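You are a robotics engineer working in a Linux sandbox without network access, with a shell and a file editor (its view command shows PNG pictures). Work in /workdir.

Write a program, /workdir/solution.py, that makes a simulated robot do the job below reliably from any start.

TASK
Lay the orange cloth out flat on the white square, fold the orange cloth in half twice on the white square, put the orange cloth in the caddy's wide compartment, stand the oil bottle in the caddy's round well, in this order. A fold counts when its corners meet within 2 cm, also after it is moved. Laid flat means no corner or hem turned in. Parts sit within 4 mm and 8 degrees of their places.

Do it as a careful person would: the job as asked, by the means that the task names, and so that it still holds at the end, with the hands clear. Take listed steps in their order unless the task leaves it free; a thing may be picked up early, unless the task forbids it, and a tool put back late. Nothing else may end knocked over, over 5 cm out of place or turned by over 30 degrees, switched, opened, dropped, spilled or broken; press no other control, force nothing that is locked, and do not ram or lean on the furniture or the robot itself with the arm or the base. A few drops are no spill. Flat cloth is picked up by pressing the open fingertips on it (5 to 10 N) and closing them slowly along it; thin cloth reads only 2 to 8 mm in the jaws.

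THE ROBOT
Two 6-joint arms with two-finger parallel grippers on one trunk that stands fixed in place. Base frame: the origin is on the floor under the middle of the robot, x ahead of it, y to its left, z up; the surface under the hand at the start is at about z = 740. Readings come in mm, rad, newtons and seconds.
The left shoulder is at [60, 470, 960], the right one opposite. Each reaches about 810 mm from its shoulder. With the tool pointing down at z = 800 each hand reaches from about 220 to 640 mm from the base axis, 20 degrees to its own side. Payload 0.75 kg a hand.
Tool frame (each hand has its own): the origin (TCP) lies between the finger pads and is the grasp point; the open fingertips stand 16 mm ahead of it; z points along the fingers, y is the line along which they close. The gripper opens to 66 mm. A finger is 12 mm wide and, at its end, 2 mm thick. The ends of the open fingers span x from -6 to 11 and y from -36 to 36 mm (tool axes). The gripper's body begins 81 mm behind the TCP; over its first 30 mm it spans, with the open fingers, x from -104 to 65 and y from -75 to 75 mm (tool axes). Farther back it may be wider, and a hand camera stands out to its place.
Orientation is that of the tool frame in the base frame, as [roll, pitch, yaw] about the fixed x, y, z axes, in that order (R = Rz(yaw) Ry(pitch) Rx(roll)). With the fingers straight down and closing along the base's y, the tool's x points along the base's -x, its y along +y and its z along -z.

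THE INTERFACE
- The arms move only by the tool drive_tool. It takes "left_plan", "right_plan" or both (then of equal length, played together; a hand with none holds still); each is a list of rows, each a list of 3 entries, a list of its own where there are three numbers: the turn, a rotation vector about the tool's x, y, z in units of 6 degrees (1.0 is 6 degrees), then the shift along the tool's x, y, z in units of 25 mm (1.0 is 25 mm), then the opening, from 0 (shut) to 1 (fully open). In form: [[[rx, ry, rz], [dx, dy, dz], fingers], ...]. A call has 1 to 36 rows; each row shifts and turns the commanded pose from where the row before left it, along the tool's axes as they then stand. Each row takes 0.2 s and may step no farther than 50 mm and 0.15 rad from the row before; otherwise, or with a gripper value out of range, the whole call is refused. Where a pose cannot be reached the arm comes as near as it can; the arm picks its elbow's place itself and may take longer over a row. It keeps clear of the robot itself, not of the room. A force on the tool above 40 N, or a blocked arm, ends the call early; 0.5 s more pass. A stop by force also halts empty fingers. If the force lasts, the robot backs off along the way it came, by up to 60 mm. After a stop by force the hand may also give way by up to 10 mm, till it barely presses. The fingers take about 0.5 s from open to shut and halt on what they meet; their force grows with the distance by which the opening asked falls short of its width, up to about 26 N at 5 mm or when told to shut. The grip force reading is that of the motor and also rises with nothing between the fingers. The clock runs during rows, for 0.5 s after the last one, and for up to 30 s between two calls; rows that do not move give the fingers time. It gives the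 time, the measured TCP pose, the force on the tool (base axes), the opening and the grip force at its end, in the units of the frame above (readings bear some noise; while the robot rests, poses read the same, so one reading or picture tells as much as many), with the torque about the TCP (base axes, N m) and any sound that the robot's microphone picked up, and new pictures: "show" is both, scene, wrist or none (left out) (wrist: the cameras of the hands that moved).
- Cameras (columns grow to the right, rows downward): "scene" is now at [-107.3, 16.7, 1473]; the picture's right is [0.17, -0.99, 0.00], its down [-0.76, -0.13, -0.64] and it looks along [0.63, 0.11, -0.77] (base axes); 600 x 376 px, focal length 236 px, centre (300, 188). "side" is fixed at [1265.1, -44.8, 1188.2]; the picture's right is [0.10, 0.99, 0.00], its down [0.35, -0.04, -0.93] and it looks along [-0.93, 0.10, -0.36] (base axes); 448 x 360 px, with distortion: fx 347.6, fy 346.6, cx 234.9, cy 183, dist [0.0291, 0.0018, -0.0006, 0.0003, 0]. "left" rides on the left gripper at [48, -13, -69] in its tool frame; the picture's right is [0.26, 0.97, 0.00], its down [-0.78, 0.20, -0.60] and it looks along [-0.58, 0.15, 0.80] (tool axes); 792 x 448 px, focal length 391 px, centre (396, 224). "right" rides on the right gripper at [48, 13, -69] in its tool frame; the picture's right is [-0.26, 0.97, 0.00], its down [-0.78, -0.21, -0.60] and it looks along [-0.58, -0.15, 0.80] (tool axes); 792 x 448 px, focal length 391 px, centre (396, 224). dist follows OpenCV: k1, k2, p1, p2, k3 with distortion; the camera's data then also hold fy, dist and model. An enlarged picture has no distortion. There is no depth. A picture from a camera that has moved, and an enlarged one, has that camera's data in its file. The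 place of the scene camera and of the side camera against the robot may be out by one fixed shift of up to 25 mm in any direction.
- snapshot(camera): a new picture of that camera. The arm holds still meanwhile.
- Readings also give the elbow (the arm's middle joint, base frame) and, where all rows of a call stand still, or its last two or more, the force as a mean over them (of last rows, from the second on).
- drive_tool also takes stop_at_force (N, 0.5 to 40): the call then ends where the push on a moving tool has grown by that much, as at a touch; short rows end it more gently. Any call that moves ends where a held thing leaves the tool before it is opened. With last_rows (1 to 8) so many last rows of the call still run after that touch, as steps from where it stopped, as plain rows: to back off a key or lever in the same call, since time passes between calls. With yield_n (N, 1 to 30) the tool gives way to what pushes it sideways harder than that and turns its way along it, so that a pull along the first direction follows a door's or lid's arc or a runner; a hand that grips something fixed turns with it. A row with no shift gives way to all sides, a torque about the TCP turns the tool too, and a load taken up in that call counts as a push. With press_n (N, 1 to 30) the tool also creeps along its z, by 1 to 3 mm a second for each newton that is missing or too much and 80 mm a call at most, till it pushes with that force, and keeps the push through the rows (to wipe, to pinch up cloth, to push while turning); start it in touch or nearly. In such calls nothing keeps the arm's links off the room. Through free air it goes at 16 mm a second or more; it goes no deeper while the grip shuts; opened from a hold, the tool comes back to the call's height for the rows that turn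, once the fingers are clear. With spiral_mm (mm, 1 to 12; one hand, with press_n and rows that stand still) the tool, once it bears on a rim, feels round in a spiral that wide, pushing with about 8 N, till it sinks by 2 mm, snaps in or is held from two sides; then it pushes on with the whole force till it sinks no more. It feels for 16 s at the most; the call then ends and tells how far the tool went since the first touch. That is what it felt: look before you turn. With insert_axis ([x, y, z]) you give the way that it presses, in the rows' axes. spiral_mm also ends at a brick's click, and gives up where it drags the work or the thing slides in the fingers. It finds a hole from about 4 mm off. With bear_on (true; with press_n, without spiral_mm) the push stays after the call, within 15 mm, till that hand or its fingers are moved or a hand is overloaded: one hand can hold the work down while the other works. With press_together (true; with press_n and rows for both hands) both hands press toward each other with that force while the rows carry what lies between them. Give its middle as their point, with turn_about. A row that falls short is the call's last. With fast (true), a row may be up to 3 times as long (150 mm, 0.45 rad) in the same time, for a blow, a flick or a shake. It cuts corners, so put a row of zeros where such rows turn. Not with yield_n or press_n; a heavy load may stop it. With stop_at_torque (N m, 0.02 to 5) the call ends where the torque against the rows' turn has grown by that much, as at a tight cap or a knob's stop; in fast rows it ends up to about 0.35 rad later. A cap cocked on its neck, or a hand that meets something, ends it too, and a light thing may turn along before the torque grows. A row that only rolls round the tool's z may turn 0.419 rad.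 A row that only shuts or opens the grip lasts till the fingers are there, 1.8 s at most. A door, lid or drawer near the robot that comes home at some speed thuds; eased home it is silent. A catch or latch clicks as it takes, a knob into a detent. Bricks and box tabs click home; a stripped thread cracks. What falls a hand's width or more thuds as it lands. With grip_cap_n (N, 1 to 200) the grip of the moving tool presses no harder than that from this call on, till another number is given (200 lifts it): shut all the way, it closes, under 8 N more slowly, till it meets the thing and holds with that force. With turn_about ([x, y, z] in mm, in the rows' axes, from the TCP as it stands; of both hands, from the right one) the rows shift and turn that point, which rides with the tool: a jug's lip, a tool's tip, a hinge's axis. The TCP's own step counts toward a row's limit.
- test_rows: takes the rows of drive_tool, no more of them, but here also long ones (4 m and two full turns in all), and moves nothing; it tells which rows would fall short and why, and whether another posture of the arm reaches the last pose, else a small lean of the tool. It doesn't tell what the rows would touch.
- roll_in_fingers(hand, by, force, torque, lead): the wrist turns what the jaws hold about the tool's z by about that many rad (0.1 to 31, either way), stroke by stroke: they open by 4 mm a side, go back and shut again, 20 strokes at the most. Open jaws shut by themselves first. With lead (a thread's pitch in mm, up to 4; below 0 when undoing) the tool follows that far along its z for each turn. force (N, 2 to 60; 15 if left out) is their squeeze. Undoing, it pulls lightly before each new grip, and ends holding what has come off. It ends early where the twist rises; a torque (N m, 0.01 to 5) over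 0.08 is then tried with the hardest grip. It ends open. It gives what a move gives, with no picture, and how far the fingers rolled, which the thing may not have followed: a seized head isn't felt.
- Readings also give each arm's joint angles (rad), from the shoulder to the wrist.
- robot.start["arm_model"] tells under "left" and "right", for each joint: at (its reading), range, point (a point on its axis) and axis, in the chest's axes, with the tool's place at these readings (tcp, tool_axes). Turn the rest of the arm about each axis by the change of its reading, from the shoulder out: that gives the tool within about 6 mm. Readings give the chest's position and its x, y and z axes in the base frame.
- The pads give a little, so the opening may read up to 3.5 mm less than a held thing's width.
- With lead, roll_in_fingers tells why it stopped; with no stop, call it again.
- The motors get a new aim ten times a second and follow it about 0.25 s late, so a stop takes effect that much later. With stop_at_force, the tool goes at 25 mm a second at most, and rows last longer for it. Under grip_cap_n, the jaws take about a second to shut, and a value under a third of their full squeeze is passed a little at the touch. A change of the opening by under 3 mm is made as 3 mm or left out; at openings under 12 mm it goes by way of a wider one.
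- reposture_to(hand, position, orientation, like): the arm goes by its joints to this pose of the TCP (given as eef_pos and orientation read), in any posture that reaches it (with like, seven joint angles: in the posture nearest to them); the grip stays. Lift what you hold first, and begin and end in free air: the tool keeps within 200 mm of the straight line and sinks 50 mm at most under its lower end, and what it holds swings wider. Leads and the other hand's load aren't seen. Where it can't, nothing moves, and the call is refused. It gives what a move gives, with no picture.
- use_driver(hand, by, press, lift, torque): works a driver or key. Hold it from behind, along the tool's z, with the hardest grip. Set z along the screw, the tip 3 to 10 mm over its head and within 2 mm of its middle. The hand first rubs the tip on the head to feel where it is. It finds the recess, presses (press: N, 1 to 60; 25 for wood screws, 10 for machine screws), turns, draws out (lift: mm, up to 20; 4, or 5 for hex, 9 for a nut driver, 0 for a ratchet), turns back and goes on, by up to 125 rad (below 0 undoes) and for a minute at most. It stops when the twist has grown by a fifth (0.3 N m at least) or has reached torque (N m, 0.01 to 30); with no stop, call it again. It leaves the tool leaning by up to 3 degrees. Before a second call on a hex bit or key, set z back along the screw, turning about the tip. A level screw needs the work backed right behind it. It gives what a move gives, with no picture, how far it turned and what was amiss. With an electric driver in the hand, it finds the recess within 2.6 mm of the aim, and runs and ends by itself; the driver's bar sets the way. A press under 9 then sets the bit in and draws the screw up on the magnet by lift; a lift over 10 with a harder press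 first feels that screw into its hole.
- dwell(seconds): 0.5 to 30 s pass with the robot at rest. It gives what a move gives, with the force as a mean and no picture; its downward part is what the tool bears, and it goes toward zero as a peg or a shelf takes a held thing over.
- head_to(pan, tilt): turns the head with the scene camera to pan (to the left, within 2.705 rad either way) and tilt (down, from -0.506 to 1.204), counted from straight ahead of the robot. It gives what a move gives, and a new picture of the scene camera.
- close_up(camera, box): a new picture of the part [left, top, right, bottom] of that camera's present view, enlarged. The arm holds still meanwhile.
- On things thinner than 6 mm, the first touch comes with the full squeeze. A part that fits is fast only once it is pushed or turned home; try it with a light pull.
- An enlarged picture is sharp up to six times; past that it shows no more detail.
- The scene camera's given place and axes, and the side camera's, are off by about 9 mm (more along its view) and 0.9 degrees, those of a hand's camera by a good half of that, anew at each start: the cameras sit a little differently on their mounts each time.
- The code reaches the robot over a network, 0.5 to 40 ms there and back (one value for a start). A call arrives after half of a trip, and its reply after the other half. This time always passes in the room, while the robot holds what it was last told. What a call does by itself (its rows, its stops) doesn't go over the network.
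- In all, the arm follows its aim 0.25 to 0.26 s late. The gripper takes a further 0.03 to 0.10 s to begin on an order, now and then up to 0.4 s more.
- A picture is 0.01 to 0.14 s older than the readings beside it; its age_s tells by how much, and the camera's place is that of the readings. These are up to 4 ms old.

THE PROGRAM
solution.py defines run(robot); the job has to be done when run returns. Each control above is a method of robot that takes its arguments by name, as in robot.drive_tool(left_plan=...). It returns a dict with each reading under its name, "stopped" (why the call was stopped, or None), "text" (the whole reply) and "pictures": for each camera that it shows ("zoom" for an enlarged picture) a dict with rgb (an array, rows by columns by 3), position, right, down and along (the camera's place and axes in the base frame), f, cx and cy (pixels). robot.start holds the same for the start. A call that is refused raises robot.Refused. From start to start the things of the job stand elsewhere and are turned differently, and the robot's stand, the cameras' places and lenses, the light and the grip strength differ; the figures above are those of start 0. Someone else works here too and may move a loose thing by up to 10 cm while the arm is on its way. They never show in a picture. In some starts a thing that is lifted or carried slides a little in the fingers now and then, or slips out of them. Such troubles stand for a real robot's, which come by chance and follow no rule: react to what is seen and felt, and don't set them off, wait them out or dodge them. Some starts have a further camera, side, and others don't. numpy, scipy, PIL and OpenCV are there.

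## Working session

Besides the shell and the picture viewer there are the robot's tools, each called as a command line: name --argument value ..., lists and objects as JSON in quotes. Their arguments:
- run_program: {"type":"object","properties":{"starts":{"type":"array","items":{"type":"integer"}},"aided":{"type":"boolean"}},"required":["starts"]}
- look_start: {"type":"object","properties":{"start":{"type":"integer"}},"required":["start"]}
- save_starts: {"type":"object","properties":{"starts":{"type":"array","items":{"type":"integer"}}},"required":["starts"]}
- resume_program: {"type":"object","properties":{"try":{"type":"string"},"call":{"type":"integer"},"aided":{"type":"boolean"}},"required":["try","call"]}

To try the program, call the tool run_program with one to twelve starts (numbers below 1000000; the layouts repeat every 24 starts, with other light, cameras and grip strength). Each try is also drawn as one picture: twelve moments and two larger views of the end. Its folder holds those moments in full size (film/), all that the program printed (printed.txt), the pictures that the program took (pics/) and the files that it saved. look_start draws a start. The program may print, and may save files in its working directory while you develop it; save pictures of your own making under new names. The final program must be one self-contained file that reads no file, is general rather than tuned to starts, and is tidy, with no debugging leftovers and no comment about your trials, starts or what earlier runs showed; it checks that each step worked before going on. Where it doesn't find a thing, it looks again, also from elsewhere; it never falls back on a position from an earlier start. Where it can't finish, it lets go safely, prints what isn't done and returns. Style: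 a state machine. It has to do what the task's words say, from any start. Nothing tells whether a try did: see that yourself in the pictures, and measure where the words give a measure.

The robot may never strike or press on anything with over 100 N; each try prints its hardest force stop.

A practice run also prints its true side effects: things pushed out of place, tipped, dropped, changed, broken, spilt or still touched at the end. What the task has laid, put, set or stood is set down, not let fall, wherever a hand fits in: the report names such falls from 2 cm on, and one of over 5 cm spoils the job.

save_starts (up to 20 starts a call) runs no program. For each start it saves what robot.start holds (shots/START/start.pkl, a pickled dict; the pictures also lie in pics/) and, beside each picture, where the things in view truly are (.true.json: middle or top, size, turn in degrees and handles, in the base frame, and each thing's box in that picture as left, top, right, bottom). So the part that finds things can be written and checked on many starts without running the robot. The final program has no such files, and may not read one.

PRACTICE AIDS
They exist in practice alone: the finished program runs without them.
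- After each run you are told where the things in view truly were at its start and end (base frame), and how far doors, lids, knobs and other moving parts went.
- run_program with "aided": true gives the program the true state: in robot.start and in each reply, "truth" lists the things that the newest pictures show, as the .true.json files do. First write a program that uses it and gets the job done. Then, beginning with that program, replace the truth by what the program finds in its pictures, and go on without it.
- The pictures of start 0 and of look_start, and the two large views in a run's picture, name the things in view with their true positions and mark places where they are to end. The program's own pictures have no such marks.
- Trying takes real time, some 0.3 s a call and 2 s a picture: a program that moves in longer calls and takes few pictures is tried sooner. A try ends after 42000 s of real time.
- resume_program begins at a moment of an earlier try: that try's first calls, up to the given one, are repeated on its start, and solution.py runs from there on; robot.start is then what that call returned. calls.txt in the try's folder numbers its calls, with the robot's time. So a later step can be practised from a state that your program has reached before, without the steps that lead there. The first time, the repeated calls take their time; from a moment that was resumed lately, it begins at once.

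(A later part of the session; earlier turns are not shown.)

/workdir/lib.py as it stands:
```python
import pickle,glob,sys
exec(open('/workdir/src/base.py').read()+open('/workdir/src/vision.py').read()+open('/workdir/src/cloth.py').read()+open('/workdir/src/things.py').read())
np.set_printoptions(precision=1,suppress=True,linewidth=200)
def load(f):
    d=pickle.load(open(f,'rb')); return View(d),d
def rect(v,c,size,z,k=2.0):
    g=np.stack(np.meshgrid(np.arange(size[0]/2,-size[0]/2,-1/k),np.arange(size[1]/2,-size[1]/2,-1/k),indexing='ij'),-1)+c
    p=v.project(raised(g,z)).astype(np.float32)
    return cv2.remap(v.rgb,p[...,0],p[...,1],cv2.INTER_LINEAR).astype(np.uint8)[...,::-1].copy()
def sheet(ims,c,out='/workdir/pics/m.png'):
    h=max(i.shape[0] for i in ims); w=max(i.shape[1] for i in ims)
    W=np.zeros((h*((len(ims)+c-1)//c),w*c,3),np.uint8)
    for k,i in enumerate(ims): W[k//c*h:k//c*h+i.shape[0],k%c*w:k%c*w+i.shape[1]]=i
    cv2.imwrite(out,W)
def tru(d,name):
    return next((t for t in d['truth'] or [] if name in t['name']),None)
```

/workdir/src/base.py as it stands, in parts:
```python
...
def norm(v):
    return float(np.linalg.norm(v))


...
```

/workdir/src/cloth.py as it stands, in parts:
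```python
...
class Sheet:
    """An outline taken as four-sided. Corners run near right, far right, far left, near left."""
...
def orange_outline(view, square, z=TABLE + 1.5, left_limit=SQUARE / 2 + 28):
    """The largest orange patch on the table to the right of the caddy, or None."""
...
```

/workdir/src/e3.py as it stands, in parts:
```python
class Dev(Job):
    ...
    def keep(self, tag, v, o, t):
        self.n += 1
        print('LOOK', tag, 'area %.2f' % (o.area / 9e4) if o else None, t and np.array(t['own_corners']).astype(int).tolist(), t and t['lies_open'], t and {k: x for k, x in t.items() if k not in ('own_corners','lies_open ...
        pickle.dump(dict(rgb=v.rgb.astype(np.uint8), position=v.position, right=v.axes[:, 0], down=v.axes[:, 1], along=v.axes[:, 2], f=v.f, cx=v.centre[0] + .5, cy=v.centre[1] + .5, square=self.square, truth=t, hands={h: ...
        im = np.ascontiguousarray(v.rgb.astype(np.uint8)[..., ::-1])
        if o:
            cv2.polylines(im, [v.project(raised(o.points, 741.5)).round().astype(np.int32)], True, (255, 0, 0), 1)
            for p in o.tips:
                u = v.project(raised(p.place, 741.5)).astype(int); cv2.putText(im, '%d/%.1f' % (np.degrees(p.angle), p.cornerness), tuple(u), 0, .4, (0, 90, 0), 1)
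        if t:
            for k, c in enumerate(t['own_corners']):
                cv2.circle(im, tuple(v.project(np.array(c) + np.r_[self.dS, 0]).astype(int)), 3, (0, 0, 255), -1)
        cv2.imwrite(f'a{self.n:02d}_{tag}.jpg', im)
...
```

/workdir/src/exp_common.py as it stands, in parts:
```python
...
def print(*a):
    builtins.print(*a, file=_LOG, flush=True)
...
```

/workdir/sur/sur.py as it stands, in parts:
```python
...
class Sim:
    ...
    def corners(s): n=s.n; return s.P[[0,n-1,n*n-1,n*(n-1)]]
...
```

View /workdir/pics/m.png

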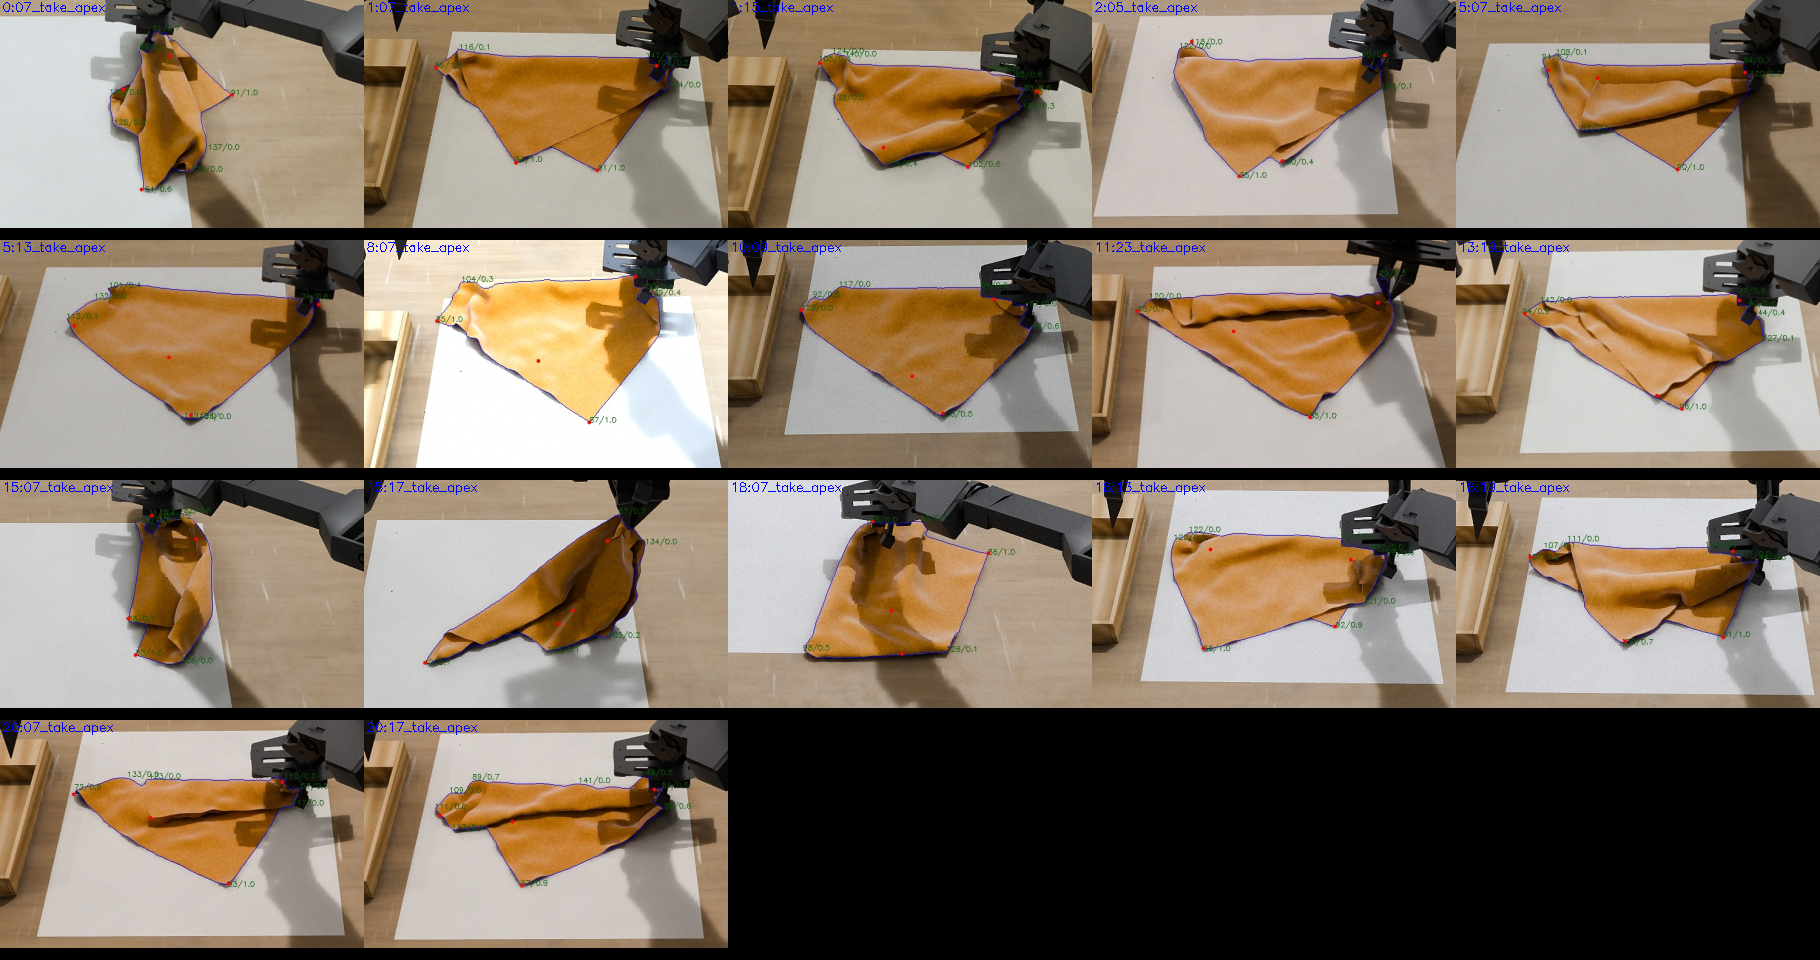

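```bash
cd /workdir; cat > an16.py <<'P'
from lib import *
import os
ims=[];k=0
fs=[f for r in sys.argv[1:] for f in sorted(glob.glob(f'runs/{r}_start*/v*.pkl'))]
for f in fs:
    v,d=load(f); t=d.get('truth')
    if not t or t['lies_open']<0.9: continue
    o=orange_outline(v,d['square'])
    if o is None: continue
    s=Sheet(o); C=np.array(t['own_corners'],float)
    tips=np.array([p.place for p in s.tips])
    quad=cv2.contourArea(s.corners.astype(np.float32))
    print(k,f[5:-4],'open',t['lies_open'],'area %.2f'%(o.area/9e4),'fill %.3f'%(o.area/quad),'sides',s.sides.round(),'gaps',s.gaps.round(),'wav',np.round(s.waviness),'true',np.linalg.norm(C-np.roll(C,-1,0),axis=1).round())
    im=rect(v,o.middle,(370,370),741,0.8); cv2.putText(im,str(k),(3,14),0,.55,(255,0,0),2); ims.append(im); k+=1
sheet(ims,6)
P
python3 an16.py 007 008 015 016 017 | cut -c1-200
```

```text
0 007_start10/v15_free open 0.97 area 1.00 fill 0.994 sides [317. 292. 303. 290.] gaps [19.  0.  4.  4.] wav [1. 1. 2. 2.] true [296. 302. 276. 295.]
1 007_start10/v19_free open 0.98 area 1.01 fill 0.993 sides [316. 288. 312. 297.] gaps [11.  4.  8.  5.] wav [1. 3. 1. 1.] true [280. 293. 290. 301.]
2 007_start10/v22_end open 0.98 area 1.02 fill 0.991 sides [315. 294. 310. 296.] gaps [19.  5.  5.  2.] wav [1. 3. 1. 1.] true [286. 299. 285. 296.]
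3 007_start2/v19_free open 0.97 area 1.01 fill 0.994 sides [283. 314. 300. 313.] gaps [3. 3. 7. 5.] wav [1. 2. 1. 3.] true [280. 307. 292. 309.]
4 007_start2/v25_end open 0.96 area 0.99 fill 0.995 sides [283. 312. 297. 308.] gaps [4. 4. 9. 9.] wav [2. 2. 3. 2.] true [276. 307. 294. 298.]
5 008_start10/v06_survey open 0.96 area 0.99 fill 0.984 sides [314. 282. 313. 297.] gaps [14.  1. 22.  8.] wav [2. 4. 1. 4.] true [279. 282. 291. 289.]
6 008_start10/v07_trial open 0.91 area 0.94 fill 0.984 sides [287. 293. 295. 296.] gaps [16.  0. 20.  5.] wav [2. 4. 3. 3.] true [287. 278. 287. 264.]
7 008_start10/v10_survey open 0.92 area 0.96 fill 0.971 sides [306. 280. 308. 297.] gaps [11. 16. 27.  9.] wav [ 2.  3. 13.  2.] true [264. 264. 294. 272.]
8 008_start10/v12_trial open 0.95 area 0.99 fill 0.984 sides [315. 291. 302. 296.] gaps [12.  9. 26.  1.] wav [2. 1. 7. 1.] true [278. 276. 296. 289.]
9 008_start10/v13_trial open 0.96 area 0.99 fill 0.979 sides [318. 291. 305. 294.] gaps [16.  9. 24.  2.] wav [2. 1. 6. 4.] true [278. 285. 287. 290.]
10 008_start10/v15_survey open 0.93 area 0.96 fill 0.969 sides [307. 270. 316. 305.] gaps [14. 13. 27. 14.] wav [2. 2. 8. 4.] true [265. 259. 289. 283.]
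11 008_start10/v17_trial open 0.94 area 0.98 fill 0.973 sides [305. 284. 316. 298.] gaps [14.  8. 34. 11.] wav [2. 2. 8. 3.] true [272. 265. 284. 289.]
12 008_start11/v08_trial open 0.94 area 0.97 fill 0.978 sides [281. 313. 285. 316.] gaps [23.  9. 11. 24.] wav [2. 3. 1. 9.] true [270. 292. 273. 265.]
13 008_start11/v10_trial open 0.91 area 0.94 fill 0.977 sides [271. 316. 278. 315.] gaps [21. 14. 10. 18.] wav [4. 4. 1. 6.] true [257. 293. 268. 276.]
14 008_start13/v07_survey open 0.94 area 0.97 fill 0.977 sides [318. 295. 298. 286.] gaps [30.  1.  3. 23.] wav [1. 6. 4. 7.] true [291. 300. 219. 271.]
15 008_start13/v08_survey open 0.96 area 0.99 fill 0.988 sides [321. 284. 302. 297.] gaps [31.  7. 15.  4.] wav [1. 4. 6. 6.] true [280. 290. 261. 266.]
16 008_start13/v09_survey open 0.93 area 0.96 fill 0.976 sides [311. 298. 308. 275.] gaps [28.  5. 16. 15.] wav [7. 3. 2. 5.] true [288. 280. 253. 268.]
17 008_start13/v10_survey open 0.92 area 0.95 fill 0.976 sides [310. 271. 302. 303.] gaps [35.  5. 11. 13.] wav [ 2. 11.  5.  7.] true [269. 279. 264. 261.]
18 008_start13/v11_survey open 0.94 area 0.97 fill 0.980 sides [320. 303. 305. 270.] gaps [23. 10.  5.  8.] wav [5. 4. 2. 4.] true [290. 291. 260. 270.]
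19 008_start13/v12_survey open 0.92 area 0.96 fill 0.975 sides [319. 278. 298. 298.] gaps [35. 21. 17. 10.] wav [6. 4. 5. 2.] true [256. 269. 269. 255.]
20 008_start2/v07_survey open 0.95 area 0.98 fill 0.980 sides [307. 286. 315. 293.] gaps [ 7. 17. 22. 11.] wav [1. 4. 1. 3.] true [288. 286. 281. 286.]
21 008_start2/v09_trial open 0.97 area 0.99 fill 0.985 sides [305. 295. 312. 294.] gaps [22. 10. 16.  3.] wav [1. 2. 1. 2.] true [269. 275. 287. 298.]
22 008_start2/v10_survey open 0.93 area 0.95 fill 0.979 sides [291. 299. 315. 279.] gaps [15. 11. 15. 18.] wav [7. 3. 2. 8.] true [248. 271. 292. 281.]
23 008_start2/v12_survey open 0.92 area 0.96 fill 0.980 sides [293. 282. 316. 295.] gaps [21. 17. 16. 13.] wav [2. 3. 1. 2.] true [266. 246. 269. 286.]
24 008_start2/v14_survey open 0.91 area 0.95 fill 0.962 sides [286. 290. 322. 294.] gaps [29. 22. 24. 12.] wav [4. 7. 2. 8.] true [260. 203. 252. 286.]
25 008_start6/v09_survey open 0.94 area 0.98 fill 0.981 sides [300. 280. 321. 296.] gaps [17.  5. 23.  6.] wav [ 3. 12.  1.  5.] true [253. 289. 288. 292.]
26 008_start6/v10_trial open 0.97 area 1.00 fill 0.977 sides [314. 295. 317. 290.] gaps [21.  9. 20.  7.] wav [2. 4. 1. 6.] true [272. 290. 278. 295.]
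27 008_start6/v11_survey open 0.9 area 0.93 fill 0.966 sides [316. 298. 284. 280.] gaps [42. 12. 13.  6.] wav [5. 4. 1. 9.] true [275. 283. 232. 275.]
28 008_start6/v12_survey open 0.96 area 1.00 fill 0.982 sides [311. 293. 312. 293.] gaps [26.  8. 18.  8.] wav [1. 5. 1. 6.] true [263. 294. 275. 272.]
29 008_start8/v17_survey open 0.91 area 0.95 fill 0.976 sides [280. 290. 298. 317.] gaps [17. 18. 18. 10.] wav [ 8. 15.  2.  4.] true [257. 302. 271. 226.]
30 008_start8/v20_trial open 0.93 area 0.97 fill 0.983 sides [282. 306. 292. 313.] gaps [ 0. 20. 19.  9.] wav [3. 3. 1. 3.] true [278. 303. 269. 276.]
31 015_start2/v07_survey open 0.92 area 0.95 fill 0.953 sides [286. 300. 299. 316.] gaps [39.  6. 14. 14.] wav [20.  2. 10. 14.] true [257. 281. 266. 303.]
32 015_start2/v09_survey open 0.95 area 0.98 fill 0.983 sides [292. 287. 290. 328.] gaps [11.  1. 12. 12.] wav [ 4.  3. 15.  5.] true [281. 311. 266. 308.]
33 015_start2/v10_survey open 0.95 area 0.98 fill 0.978 sides [299. 314. 282. 305.] gaps [ 8.  1. 22.  7.] wav [ 2.  3. 21.  5.] true [292. 292. 268. 312.]
34 015_start5/v17_survey open 0.92 area 0.96 fill 0.976 sides [296. 304. 282. 306.] gaps [26.  3. 17. 12.] wav [5. 6. 5. 5.] true [270. 300. 224. 286.]
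35 015_start5/v18_survey open 0.96 area 1.00 fill 0.988 sides [297. 306. 291. 312.] gaps [18.  0. 11.  8.] wav [1. 4. 2. 2.] true [281. 293. 250. 291.]
36 016_start2/v01_x open 0.95 area 0.98 fill 0.980 sides [299. 312. 282. 306.] gaps [ 8.  1. 21.  8.] wav [ 2.  3. 21.  5.] true [292. 292. 268. 312.]
37 016_start2/v11_x open 0.96 area 0.99 fill 0.984 sides [293. 320. 288. 305.] gaps [ 3.  1. 14. 11.] wav [ 2.  1. 13.  1.] true [294. 279. 273. 314.]
38 017_start2/v01_s0 open 0.95 area 0.98 fill 0.980 sides [299. 312. 282. 306.] gaps [ 8.  1. 21.  8.] wav [ 2.  3. 21.  5.] true [292. 292. 268. 312.]
39 017_start2/v02_tip_laid open 0.95 area 0.97 fill 0.994 sides [301. 317. 273. 299.] gaps [14.  4. 12.  4.] wav [2. 2. 6. 6.] true [290. 276. 279. 314.]
40 017_start2/v03_tip_tugged open 0.97 area 1.00 fill 0.992 sides [293. 303. 292. 319.] gaps [12.  0. 10.  5.] wav [1. 7. 6. 2.] true [287. 307. 279. 304.]
41 017_start2/v04_hem_laid open 0.91 area 0.93 fill 0.985 sides [292. 282. 279. 318.] gaps [26.  0.  0. 24.] wav [16.  3.  1. 19.] true [269. 291. 241. 303.]
42 017_start2/v05_hem_tugged open 0.95 area 0.97 fill 0.983 sides [301. 317. 270. 306.] gaps [12.  9.  1.  9.] wav [ 2.  1.  1. 14.] true [291. 292. 240. 307.]
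43 017_start2/v06_norm_laid open 0.91 area 0.94 fill 1.002 sides [302. 315. 233. 320.] gaps [21.  4.  1.  2.] wav [ 1.  1.  1. 18.] true [284. 298. 236. 313.]
44 017_start2/v07_norm_tugged open 0.94 area 0.97 fill 0.989 sides [316. 309. 248. 323.] gaps [29.  4.  2.  3.] wav [ 1.  7.  1. 10.] true [289. 301. 238. 306.]
45 017_start2/v08_tip_laid open 0.99 area 1.02 fill 0.990 sides [292. 317. 296. 315.] gaps [13.  5.  7. 16.] wav [1. 1. 1. 2.] true [279. 306. 281. 290.]
46 017_start2/v09_tip_tugged open 0.98 area 1.02 fill 0.991 sides [293. 308. 298. 317.] gaps [13.  4.  5. 17.] wav [1. 5. 2. 2.] true [281. 299. 281. 296.]
```

View /workdir/pics/m.png

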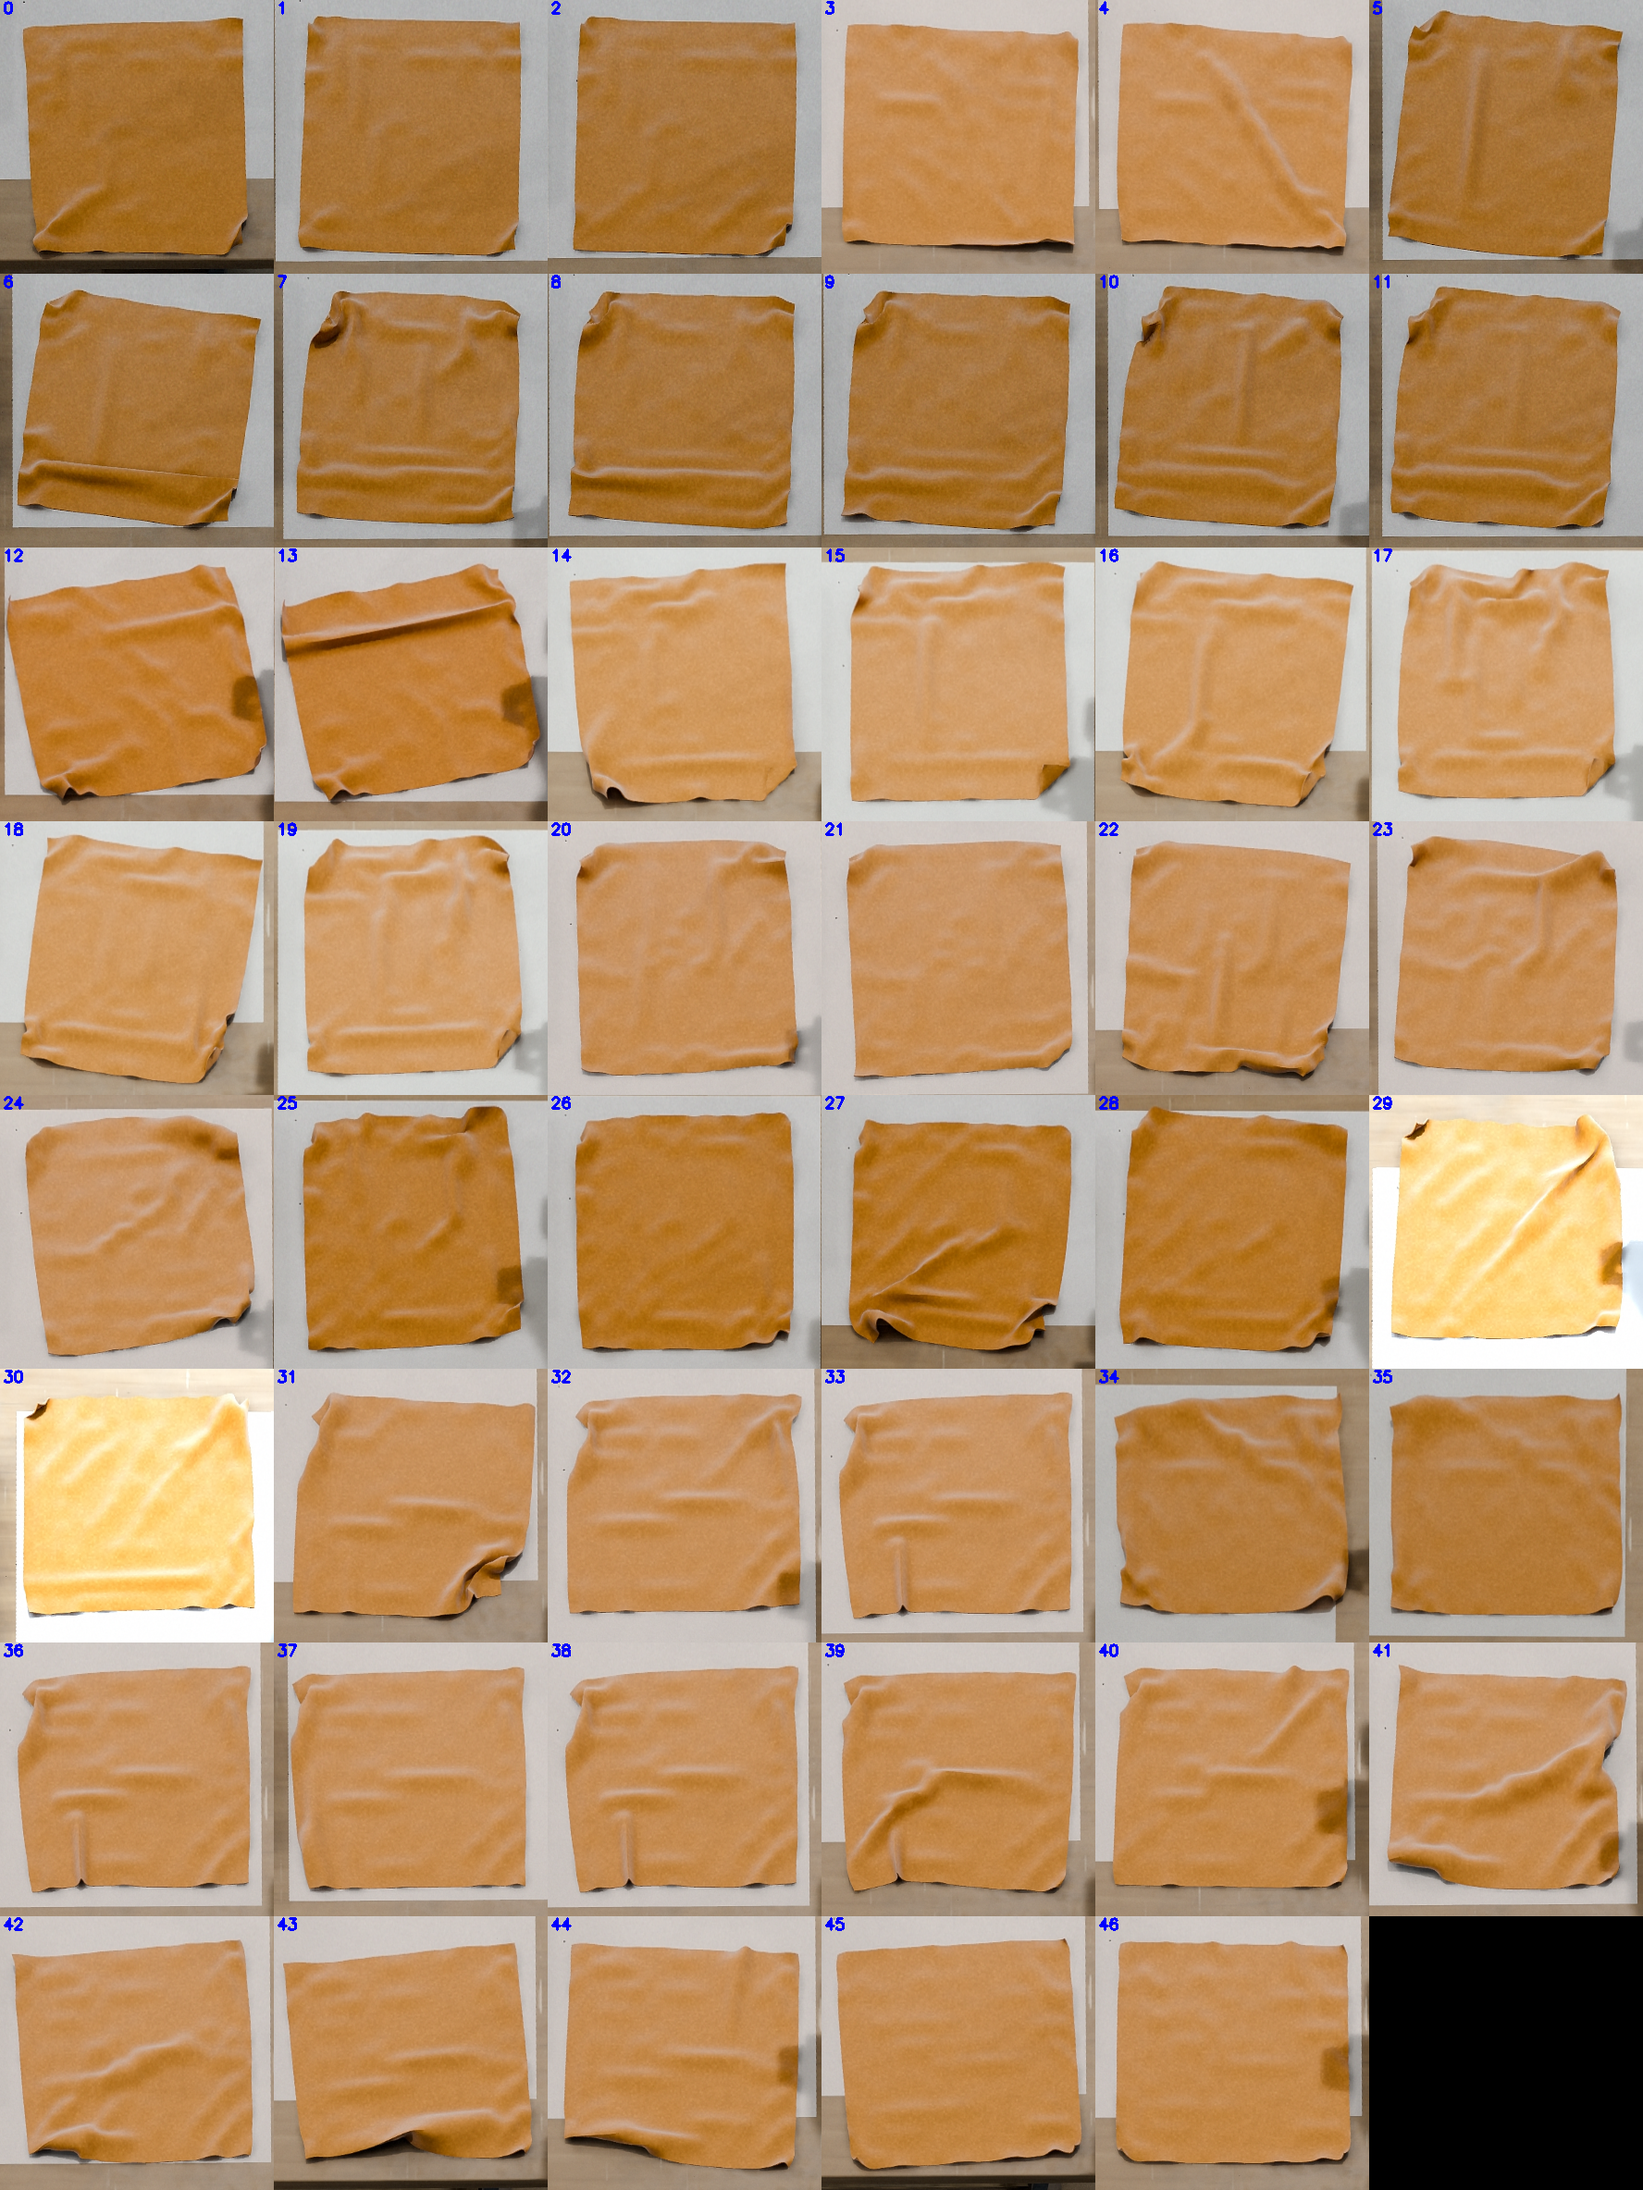

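```bash
cd /workdir
sed -n '/^class Pinch/,/^import time/p' runs/007_start0/solution.py | head -230; python3 an14.py 007 | head -40; python3 an14.py 008 | head -50
```

```text
class Pinch:
    """Where a hand is to pinch: the middle between the fingers, their line toward the cloth, and the opening."""

    def __init__(self, hand, middle, inward, opening=36.0, floor=TABLE):
        self.hand, self.middle, self.opening, self.floor = hand, np.asarray(middle, float), opening, floor
        self.stance = level_attitude(hand, raised(middle, floor + 4), bearing(inward) + np.pi / 2)
        if self.stance:
            self.yaw, self.tilt = self.stance
            self.axes = attitude(self.yaw, self.tilt)
            self.line = self.axes[:2, 1] * np.sign(self.axes[:2, 1] @ inward)
            self.askew = float(np.arccos(np.clip(self.line @ unit(inward), -1, 1)))

    @classmethod
    def at_tip(cls, hand, tip, inset=13.0, opening=30.0):
        """Across a tip, along its middle line."""
        return cls(hand, tip.place + inset * tip.inward, tip.inward, opening)

    @classmethod
    def on_hem(cls, hand, corner, along, inward, opening=30.0):
        """At a corner, with both fingers on the very edge of the hem that runs along."""
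        return cls(hand, corner + (5.0 + opening / 2) * along + 7.0 * inward, along, opening)

    def touch(self):
        """The tool's tip when the fingers touch down."""
        pad = min(9.0, 2.5 + 20 * self.tilt)
        return raised(self.middle - pad * self.axes[:2, 0], self.floor + 0.5 + 9.0 * np.sin(self.tilt))

    def hold(self):
        """The spot where the cloth leaves the shut jaws."""
        return self.middle + self.line * self.opening / 2


class Job:
    def __init__(self, robot):
        self.robot = robot
        self.arms = Arms(robot)
        self.eyes = Eyes(robot, self.arms)
        self.square, self.square_yaw = None, 0.0

    # ------------------------------------------------------------ moving about

    def park(self, hands=HANDS):
        """Lifts the hands and takes them to the sides, out of the scene camera's way."""
        paths = {}
        for hand in hands:
            tip, axes = self.arms.aim(hand)
            place = np.array([340.0, 470.0 * SIDE[hand], 1010.0])
            if norm(tip - place) > 30:
                paths[hand] = [(raised(tip, max(tip[2], 900.0)), axes, FULL_OPEN), (place, attitude())]
        if paths:
            self.arms.move(paths, speed=240)

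    def calibrate(self):
        self.park()
        self.eyes.turn_head(0.0, 0.85)
        middle = rough_square(self.eyes.scene(raised(rectangle(np.array([520.0, 20.0]), (680, 800)), TABLE)))
        if middle is None:
            return False
        scene = self.eyes.scene(raised(rectangle(middle, SQUARE + 130), TABLE))
        shots = {hand: [] for hand in HANDS}
        for around, distance, height in ((1.6, 370, 260), (2.4, 270, 330), (1.4, 250, 280), (1.8, 220, 180)):
            paths = {}
            for hand in HANDS:
                tip = raised(middle + distance * heading(SIDE[hand] * around), TABLE + height)
                tip[0] = np.clip(tip[0], 290.0, 560.0)
                toward = middle - tip[:2]
                paths[hand] = [(tip, attitude(bearing(toward), np.arctan2(norm(toward), height) - 0.42), FULL_OPEN)]
            self.arms.move(paths, speed=240)
            self.arms.rest(HANDS, show="wrist")
            for hand in HANDS:
                shots[hand].append(self.eyes.raw_wrist(hand))
        result = self.eyes.calibrate(middle, scene, shots)
        if result:
            self.square, self.square_yaw = result
        return bool(result)

    # ------------------------------------------------------------ handling cloth

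    def see_cloth(self, free=HANDS):
        self.park(free)
        zone = rectangle(self.square + [0, -170], (680, 820))
        outline = orange_outline(self.eyes.scene(raised(zone, TABLE)), self.square)
        if outline is None:
            return None
        low, high = outline.points.min(0), outline.points.max(0)
        zone = rectangle((low + high) / 2, np.maximum(high - low + 70, (200, 460)))
        self.view = self.eyes.scene(raised(zone, TABLE))
        return orange_outline(self.view, self.square) or outline

    def touch_down(self, spots, press):
        """From just above, brings each tip to its spot and aims so much deeper. Gives the aims."""
        arms = self.arms
        aims = {}
        for hand, spot in spots.items():
            lag = np.clip(arms.aim(hand)[0] - arms.pose(hand)[0], -12, 12)
            aims[hand] = spot + lag - press * arms.aim(hand)[1][2, 2] ** 2 * UP
        arms.move({hand: [(aims[hand],)] for hand in aims}, speed=45)
        return aims

    def pinch(self, pinches, press=4.0):
        """Presses the open fingertips on the cloth and shuts them. True if every hand then holds some."""
        arms = self.arms
        touch = {p.hand: p.touch() for p in pinches}
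        arms.move({p.hand: [(touch[p.hand] + 110 * UP, p.axes, p.opening), (touch[p.hand] + 12 * UP,)] for p in pinches})
        down = self.touch_down(touch, press)
        self.note('down', touch, True)
        for _ in range(3):
            tracks = {}
            for p in pinches:
                start = max(arms.width(p.hand), 0.0)
                widths = (*np.linspace(start, 13.0, 4)[1:], 0.0, 0.0) if start > 16 else (0.0,) * 5
                tracks[p.hand] = [(down[p.hand] + raised(p.line, 0) * (p.opening - width) / 2, p.axes, width)
                                  for width in widths]
            if arms.play(tracks):
                break
        self.note('shut', touch, True)
        return self.holding(touch)

    def holding(self, hands):
        return all(self.arms.width(hand) > 0.5 for hand in hands)

    def release(self, hands, opening=30.0):
        arms = self.arms
        arms.move({hand: [(None, None, opening), (None,), (arms.aim(hand)[0] + 50 * UP,)] for hand in hands}, speed=120)

    def shake(self, hands, stroke, times=2):
        arms = self.arms
        rest = {hand: arms.aim(hand) for hand in hands}
        arms.play({hand: [(tip + k * stroke, axes, 0.0) for k in (1, 0) * times + (0, 0)]
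                   for hand, (tip, axes) in rest.items()}, fast=True)

    @staticmethod
    def trail(length, travel):
        """(distance, height) of a hand that lays hanging cloth down: level at first, so that its end trails."""
        return [(travel - length + 35, length - 45), (travel - 25, 18.0), (travel, 6.0)]

    def hang(self, spot):
        arms = self.arms
        tip, _ = arms.aim("right")
        arms.move({"right": [(tip + 100 * UP,), (raised((tip[:2] + spot) / 2, TABLE + 380), attitude()),
                             (raised(spot, TABLE + 470), attitude())]})

    def lay_kite(self, spot, length):
        arms = self.arms
        travel = min(length + 130, spot[1] - self.square[1] + 520)
        arms.move({"right": [(raised(spot - [0, gone], TABLE + height), attitude())
                             for gone, height in [(0, length + 20)] + self.trail(length, travel)]}, speed=200)

    def spread(self, start, span, length):
        """Lifts the cloth by both hands and stretches it along y, over start."""
        arms = self.arms
        tips = {hand: arms.pose(hand)[0][:2] for hand in HANDS}
        middle, line = (tips["left"] + tips["right"]) / 2, tips["left"] - tips["right"]
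        paths = {}
        for hand in HANDS:
            axes = arms.aim(hand)[1]
            yaw = bearing(axes[:2, 1]) - np.pi / 2
            paths[hand] = [(raised(tips[hand], TABLE + 50),)]
            for share in (0.33, 0.66, 1.0):
                across = heading(bearing(line) + share * wrapped(np.pi / 2 - bearing(line)))
                half = (norm(line) + share * (span - norm(line))) / 2
                place = middle + share * (start - middle) + SIDE[hand] * half * across
                paths[hand].append((raised(place, TABLE + 50 + min(1.0, 1.3 * share) * length),
                                    attitude((1 - share) * wrapped(yaw))))
        arms.move(paths)

    def lay_sheet(self, start, end, span, length):
        way = unit(end - start)
        self.arms.move({hand: [(raised(start + gone * way + [0, SIDE[hand] * span / 2], TABLE + height), attitude())
                               for gone, height in [(0, length + 20)] + self.trail(length, norm(end - start))]
                        for hand in HANDS}, speed=200)

    def unpinch(self, opening=44.0, press=3.0):
        """Opens the fingers on the table, the outer ones moving outward, to spread what they had gathered."""
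        arms = self.arms
        spots = {}
        for hand in HANDS:
            tip, axes = arms.pose(hand)
            spots[hand] = raised(tip, TABLE + 0.5 + 9.0 * norm(axes[:2, 2]))
        down = self.touch_down(spots, press)
        self.note('undown', spots, True)
        arms.play({hand: [(down[hand] + [0, SIDE[hand] * width / 2, 0], arms.aim(hand)[1], width)
                          for width in np.linspace(12, opening, 5)] for hand in HANDS})
        self.note('unopen', spots, True)
        arms.move({hand: [(arms.aim(hand)[0] + 60 * UP,)] for hand in HANDS}, speed=150)

import time, pickle, builtins
start0/v02 n 1 mid->corner  25 z  1 w 8.2->3.0 after: anchor->corners [ 25 244 291 193] len 300 
start0/v04 n 1 mid->corner  36 z 17 w 6.1->2.5 after: anchor->corners [ 14 259 287 205] len 296 
start0/v06 n 1 mid->corner  35 z  8 w 3.6->2.5 after: anchor->corners [ 11 223 353 267] len 350 
start0/v10 n 1 mid->corner  40 z  9 w 3.0->2.7 after: anchor->corners [ 44 208 343 218] len 342 
start0/v14 n 1 mid->corner  59 z 25 w 2.5->2.5 after: anchor->corners [106 293 235  78] len 291 
start0/v16 n 1 mid->corner  31 z  2 w 2.7->2.5 after: anchor->corners [ 10 206 358 268] len 355 
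start1/v02 n 1 mid->corner  30 z  3 w 5.0->3.8 after: anchor->corners [ 41 260 329 195] len 327 
start1/v06 n 1 mid->corner  20 z 16 w 2.2->1.9 after: anchor->corners [ 28 224 404 211] len 403 
start1/v13 n 1 mid->corner  30 z  5 w 2.6->2.1 after: anchor->corners [ 22 251 386 271] len 386 
start10/v02 n 1 mid->corner  31 z  1 w 2.1->2.1 after: anchor->corners [ 11 169 309 249] len 333 
start11/v02 n 1 mid->corner  25 z  1 w 2.2->2.2 after: anchor->corners [ 28 247 318 228] len 322 
start11/v04 n 1 mid->corner  29 z  1 w 1.8->1.3 after: anchor->corners [ 18 193 381 229] len 380 
start13/v02 n 1 mid->corner  26 z  1 w 7.3->5.0 after: anchor->corners [ 37 176 254 131] len 254 
start13/v04 n 1 mid->corner  25 z  3 w 2.3->2.3 after: anchor->corners [  7 229 352 148] len 352 
start2/v02 n 1 mid->corner  24 z  1 w 3.8->1.6 after: anchor->corners [ 11 273 378 270] len 376 
start3/v02 n 1 mid->corner  24 z  1 w 6.2->2.9 after: anchor->corners [ 37 258 270  63] len 285 
start3/v04 n 1 mid->corner  34 z  1 w 3.9->2.9 after: anchor->corners [ 30 223 293 193] len 292 
start3/v06 n 1 mid->corner  27 z  8 w 2.6->2.6 after: anchor->corners [ 13 156 332 163] len 333 
start3/v10 n 1 mid->corner  15 z 12 w 4.2->3.9 after: anchor->corners [ 11 182 219 225] len 225 
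start3/v12 n 1 mid->corner  44 z  8 w 2.3->2.1 after: anchor->corners [ 62 250 295  63] len 297 
start3/v14 n 1 mid->corner  27 z  3 w 3.4->3.1 after: anchor->corners [  7 246 337 217] len 344 
start3/v17 n 1 mid->corner  32 z  3 w 3.1->2.9 after: anchor->corners [ 11 137 354 189] len 354 
start4/v02 n 1 mid->corner  29 z  1 w 4.6->2.4 after: anchor->corners [ 26 175 333 101] len 332 
start4/v06 n 1 mid->corner  27 z  1 w 4.4->1.6 after: anchor->corners [ 69 297 233 126] len 295 
start4/v08 n 1 mid->corner  77 z 10 w 2.8->2.0 after: anchor->corners [ 68 309 300  38] len 306 
start4/v10 n 1 mid->corner  27 z 11 w 3.6->1.0 after: anchor->corners [ 12 203 399 203] len 397 
start4/v14 n 1 mid->corner  35 z 21 w 3.6->3.6 after: anchor->corners [ 25 218 341 196] len 340 
start4/v17 n 1 mid->corner  23 z 26 w 4.2->2.8 after: anchor->corners [ 28 213 340 216] len 339 
start5/v03 n 1 mid->corner  22 z  3 w 3.5->3.2 after: anchor->corners [ 24 161 324 188] len 325 
start5/v06 n 1 mid->corner  30 z  3 w 3.0->2.8 after: anchor->corners [  5 186 354 258] len 352 
start6/v02 n 1 mid->corner  31 z  1 w 3.4->3.2 after: anchor->corners [ 22 160 350  93] len 349 
start7/v02 n 1 mid->corner  32 z  1 w 4.4->2.6 after: anchor->corners [ 11 192 248 209] len 273 
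start7/v04 n 1 mid->corner  30 z  1 w 3.1->2.9 after: anchor->corners [ 13 247 371 169] len 367 
start7/v08 n 1 mid->corner  43 z  9 w 3.6->3.4 after: anchor->corners [ 29 189 292 176] len 289 
start7/v10 n 1 mid->corner  41 z  2 w 3.1->2.6 after: anchor->corners [ 31 180 276 181] len 271 
start7/v12 n 1 mid->corner  33 z  7 w 8.6->2.9 after: anchor->corners [ 16 215 340 245] len 337 
start7/v15 n 1 mid->corner  22 z 32 w 4.2->3.9 after: anchor->corners [  7 121 321 237] len 320 
start7/v17 n 1 mid->corner  24 z  1 w 2.9->3.1 after: anchor->corners [ 12 182 367 206] len 362 
start8/v02 n 1 mid->corner  32 z  2 w 4.0->3.3 after: anchor->corners [ 10 246 233 166] len 262 
start8/v04 n 1 mid->corner  14 z  1 w 5.6->3.0 after: anchor->corners [ 26 248 299  95] len 299 
start8/v06 n 1 mid->corner  35 z  7 w 5.9->4.6 after: anchor->corners [ 27 247 306  82] len 306 
start8/v08 n 1 mid->corner  36 z  6 w 7.9->3.3 after: anchor->corners [ 18 245 260 140] len 262 
start8/v10 n 1 mid->corner  27 z 15 w 2.6->2.6 after: anchor->corners [ 15 251 378 212] len 376 
start8/v14 n 1 mid->corner  32 z  1 w 2.3->2.3 after: anchor->corners [ 22 235 353 226] len 352 
```

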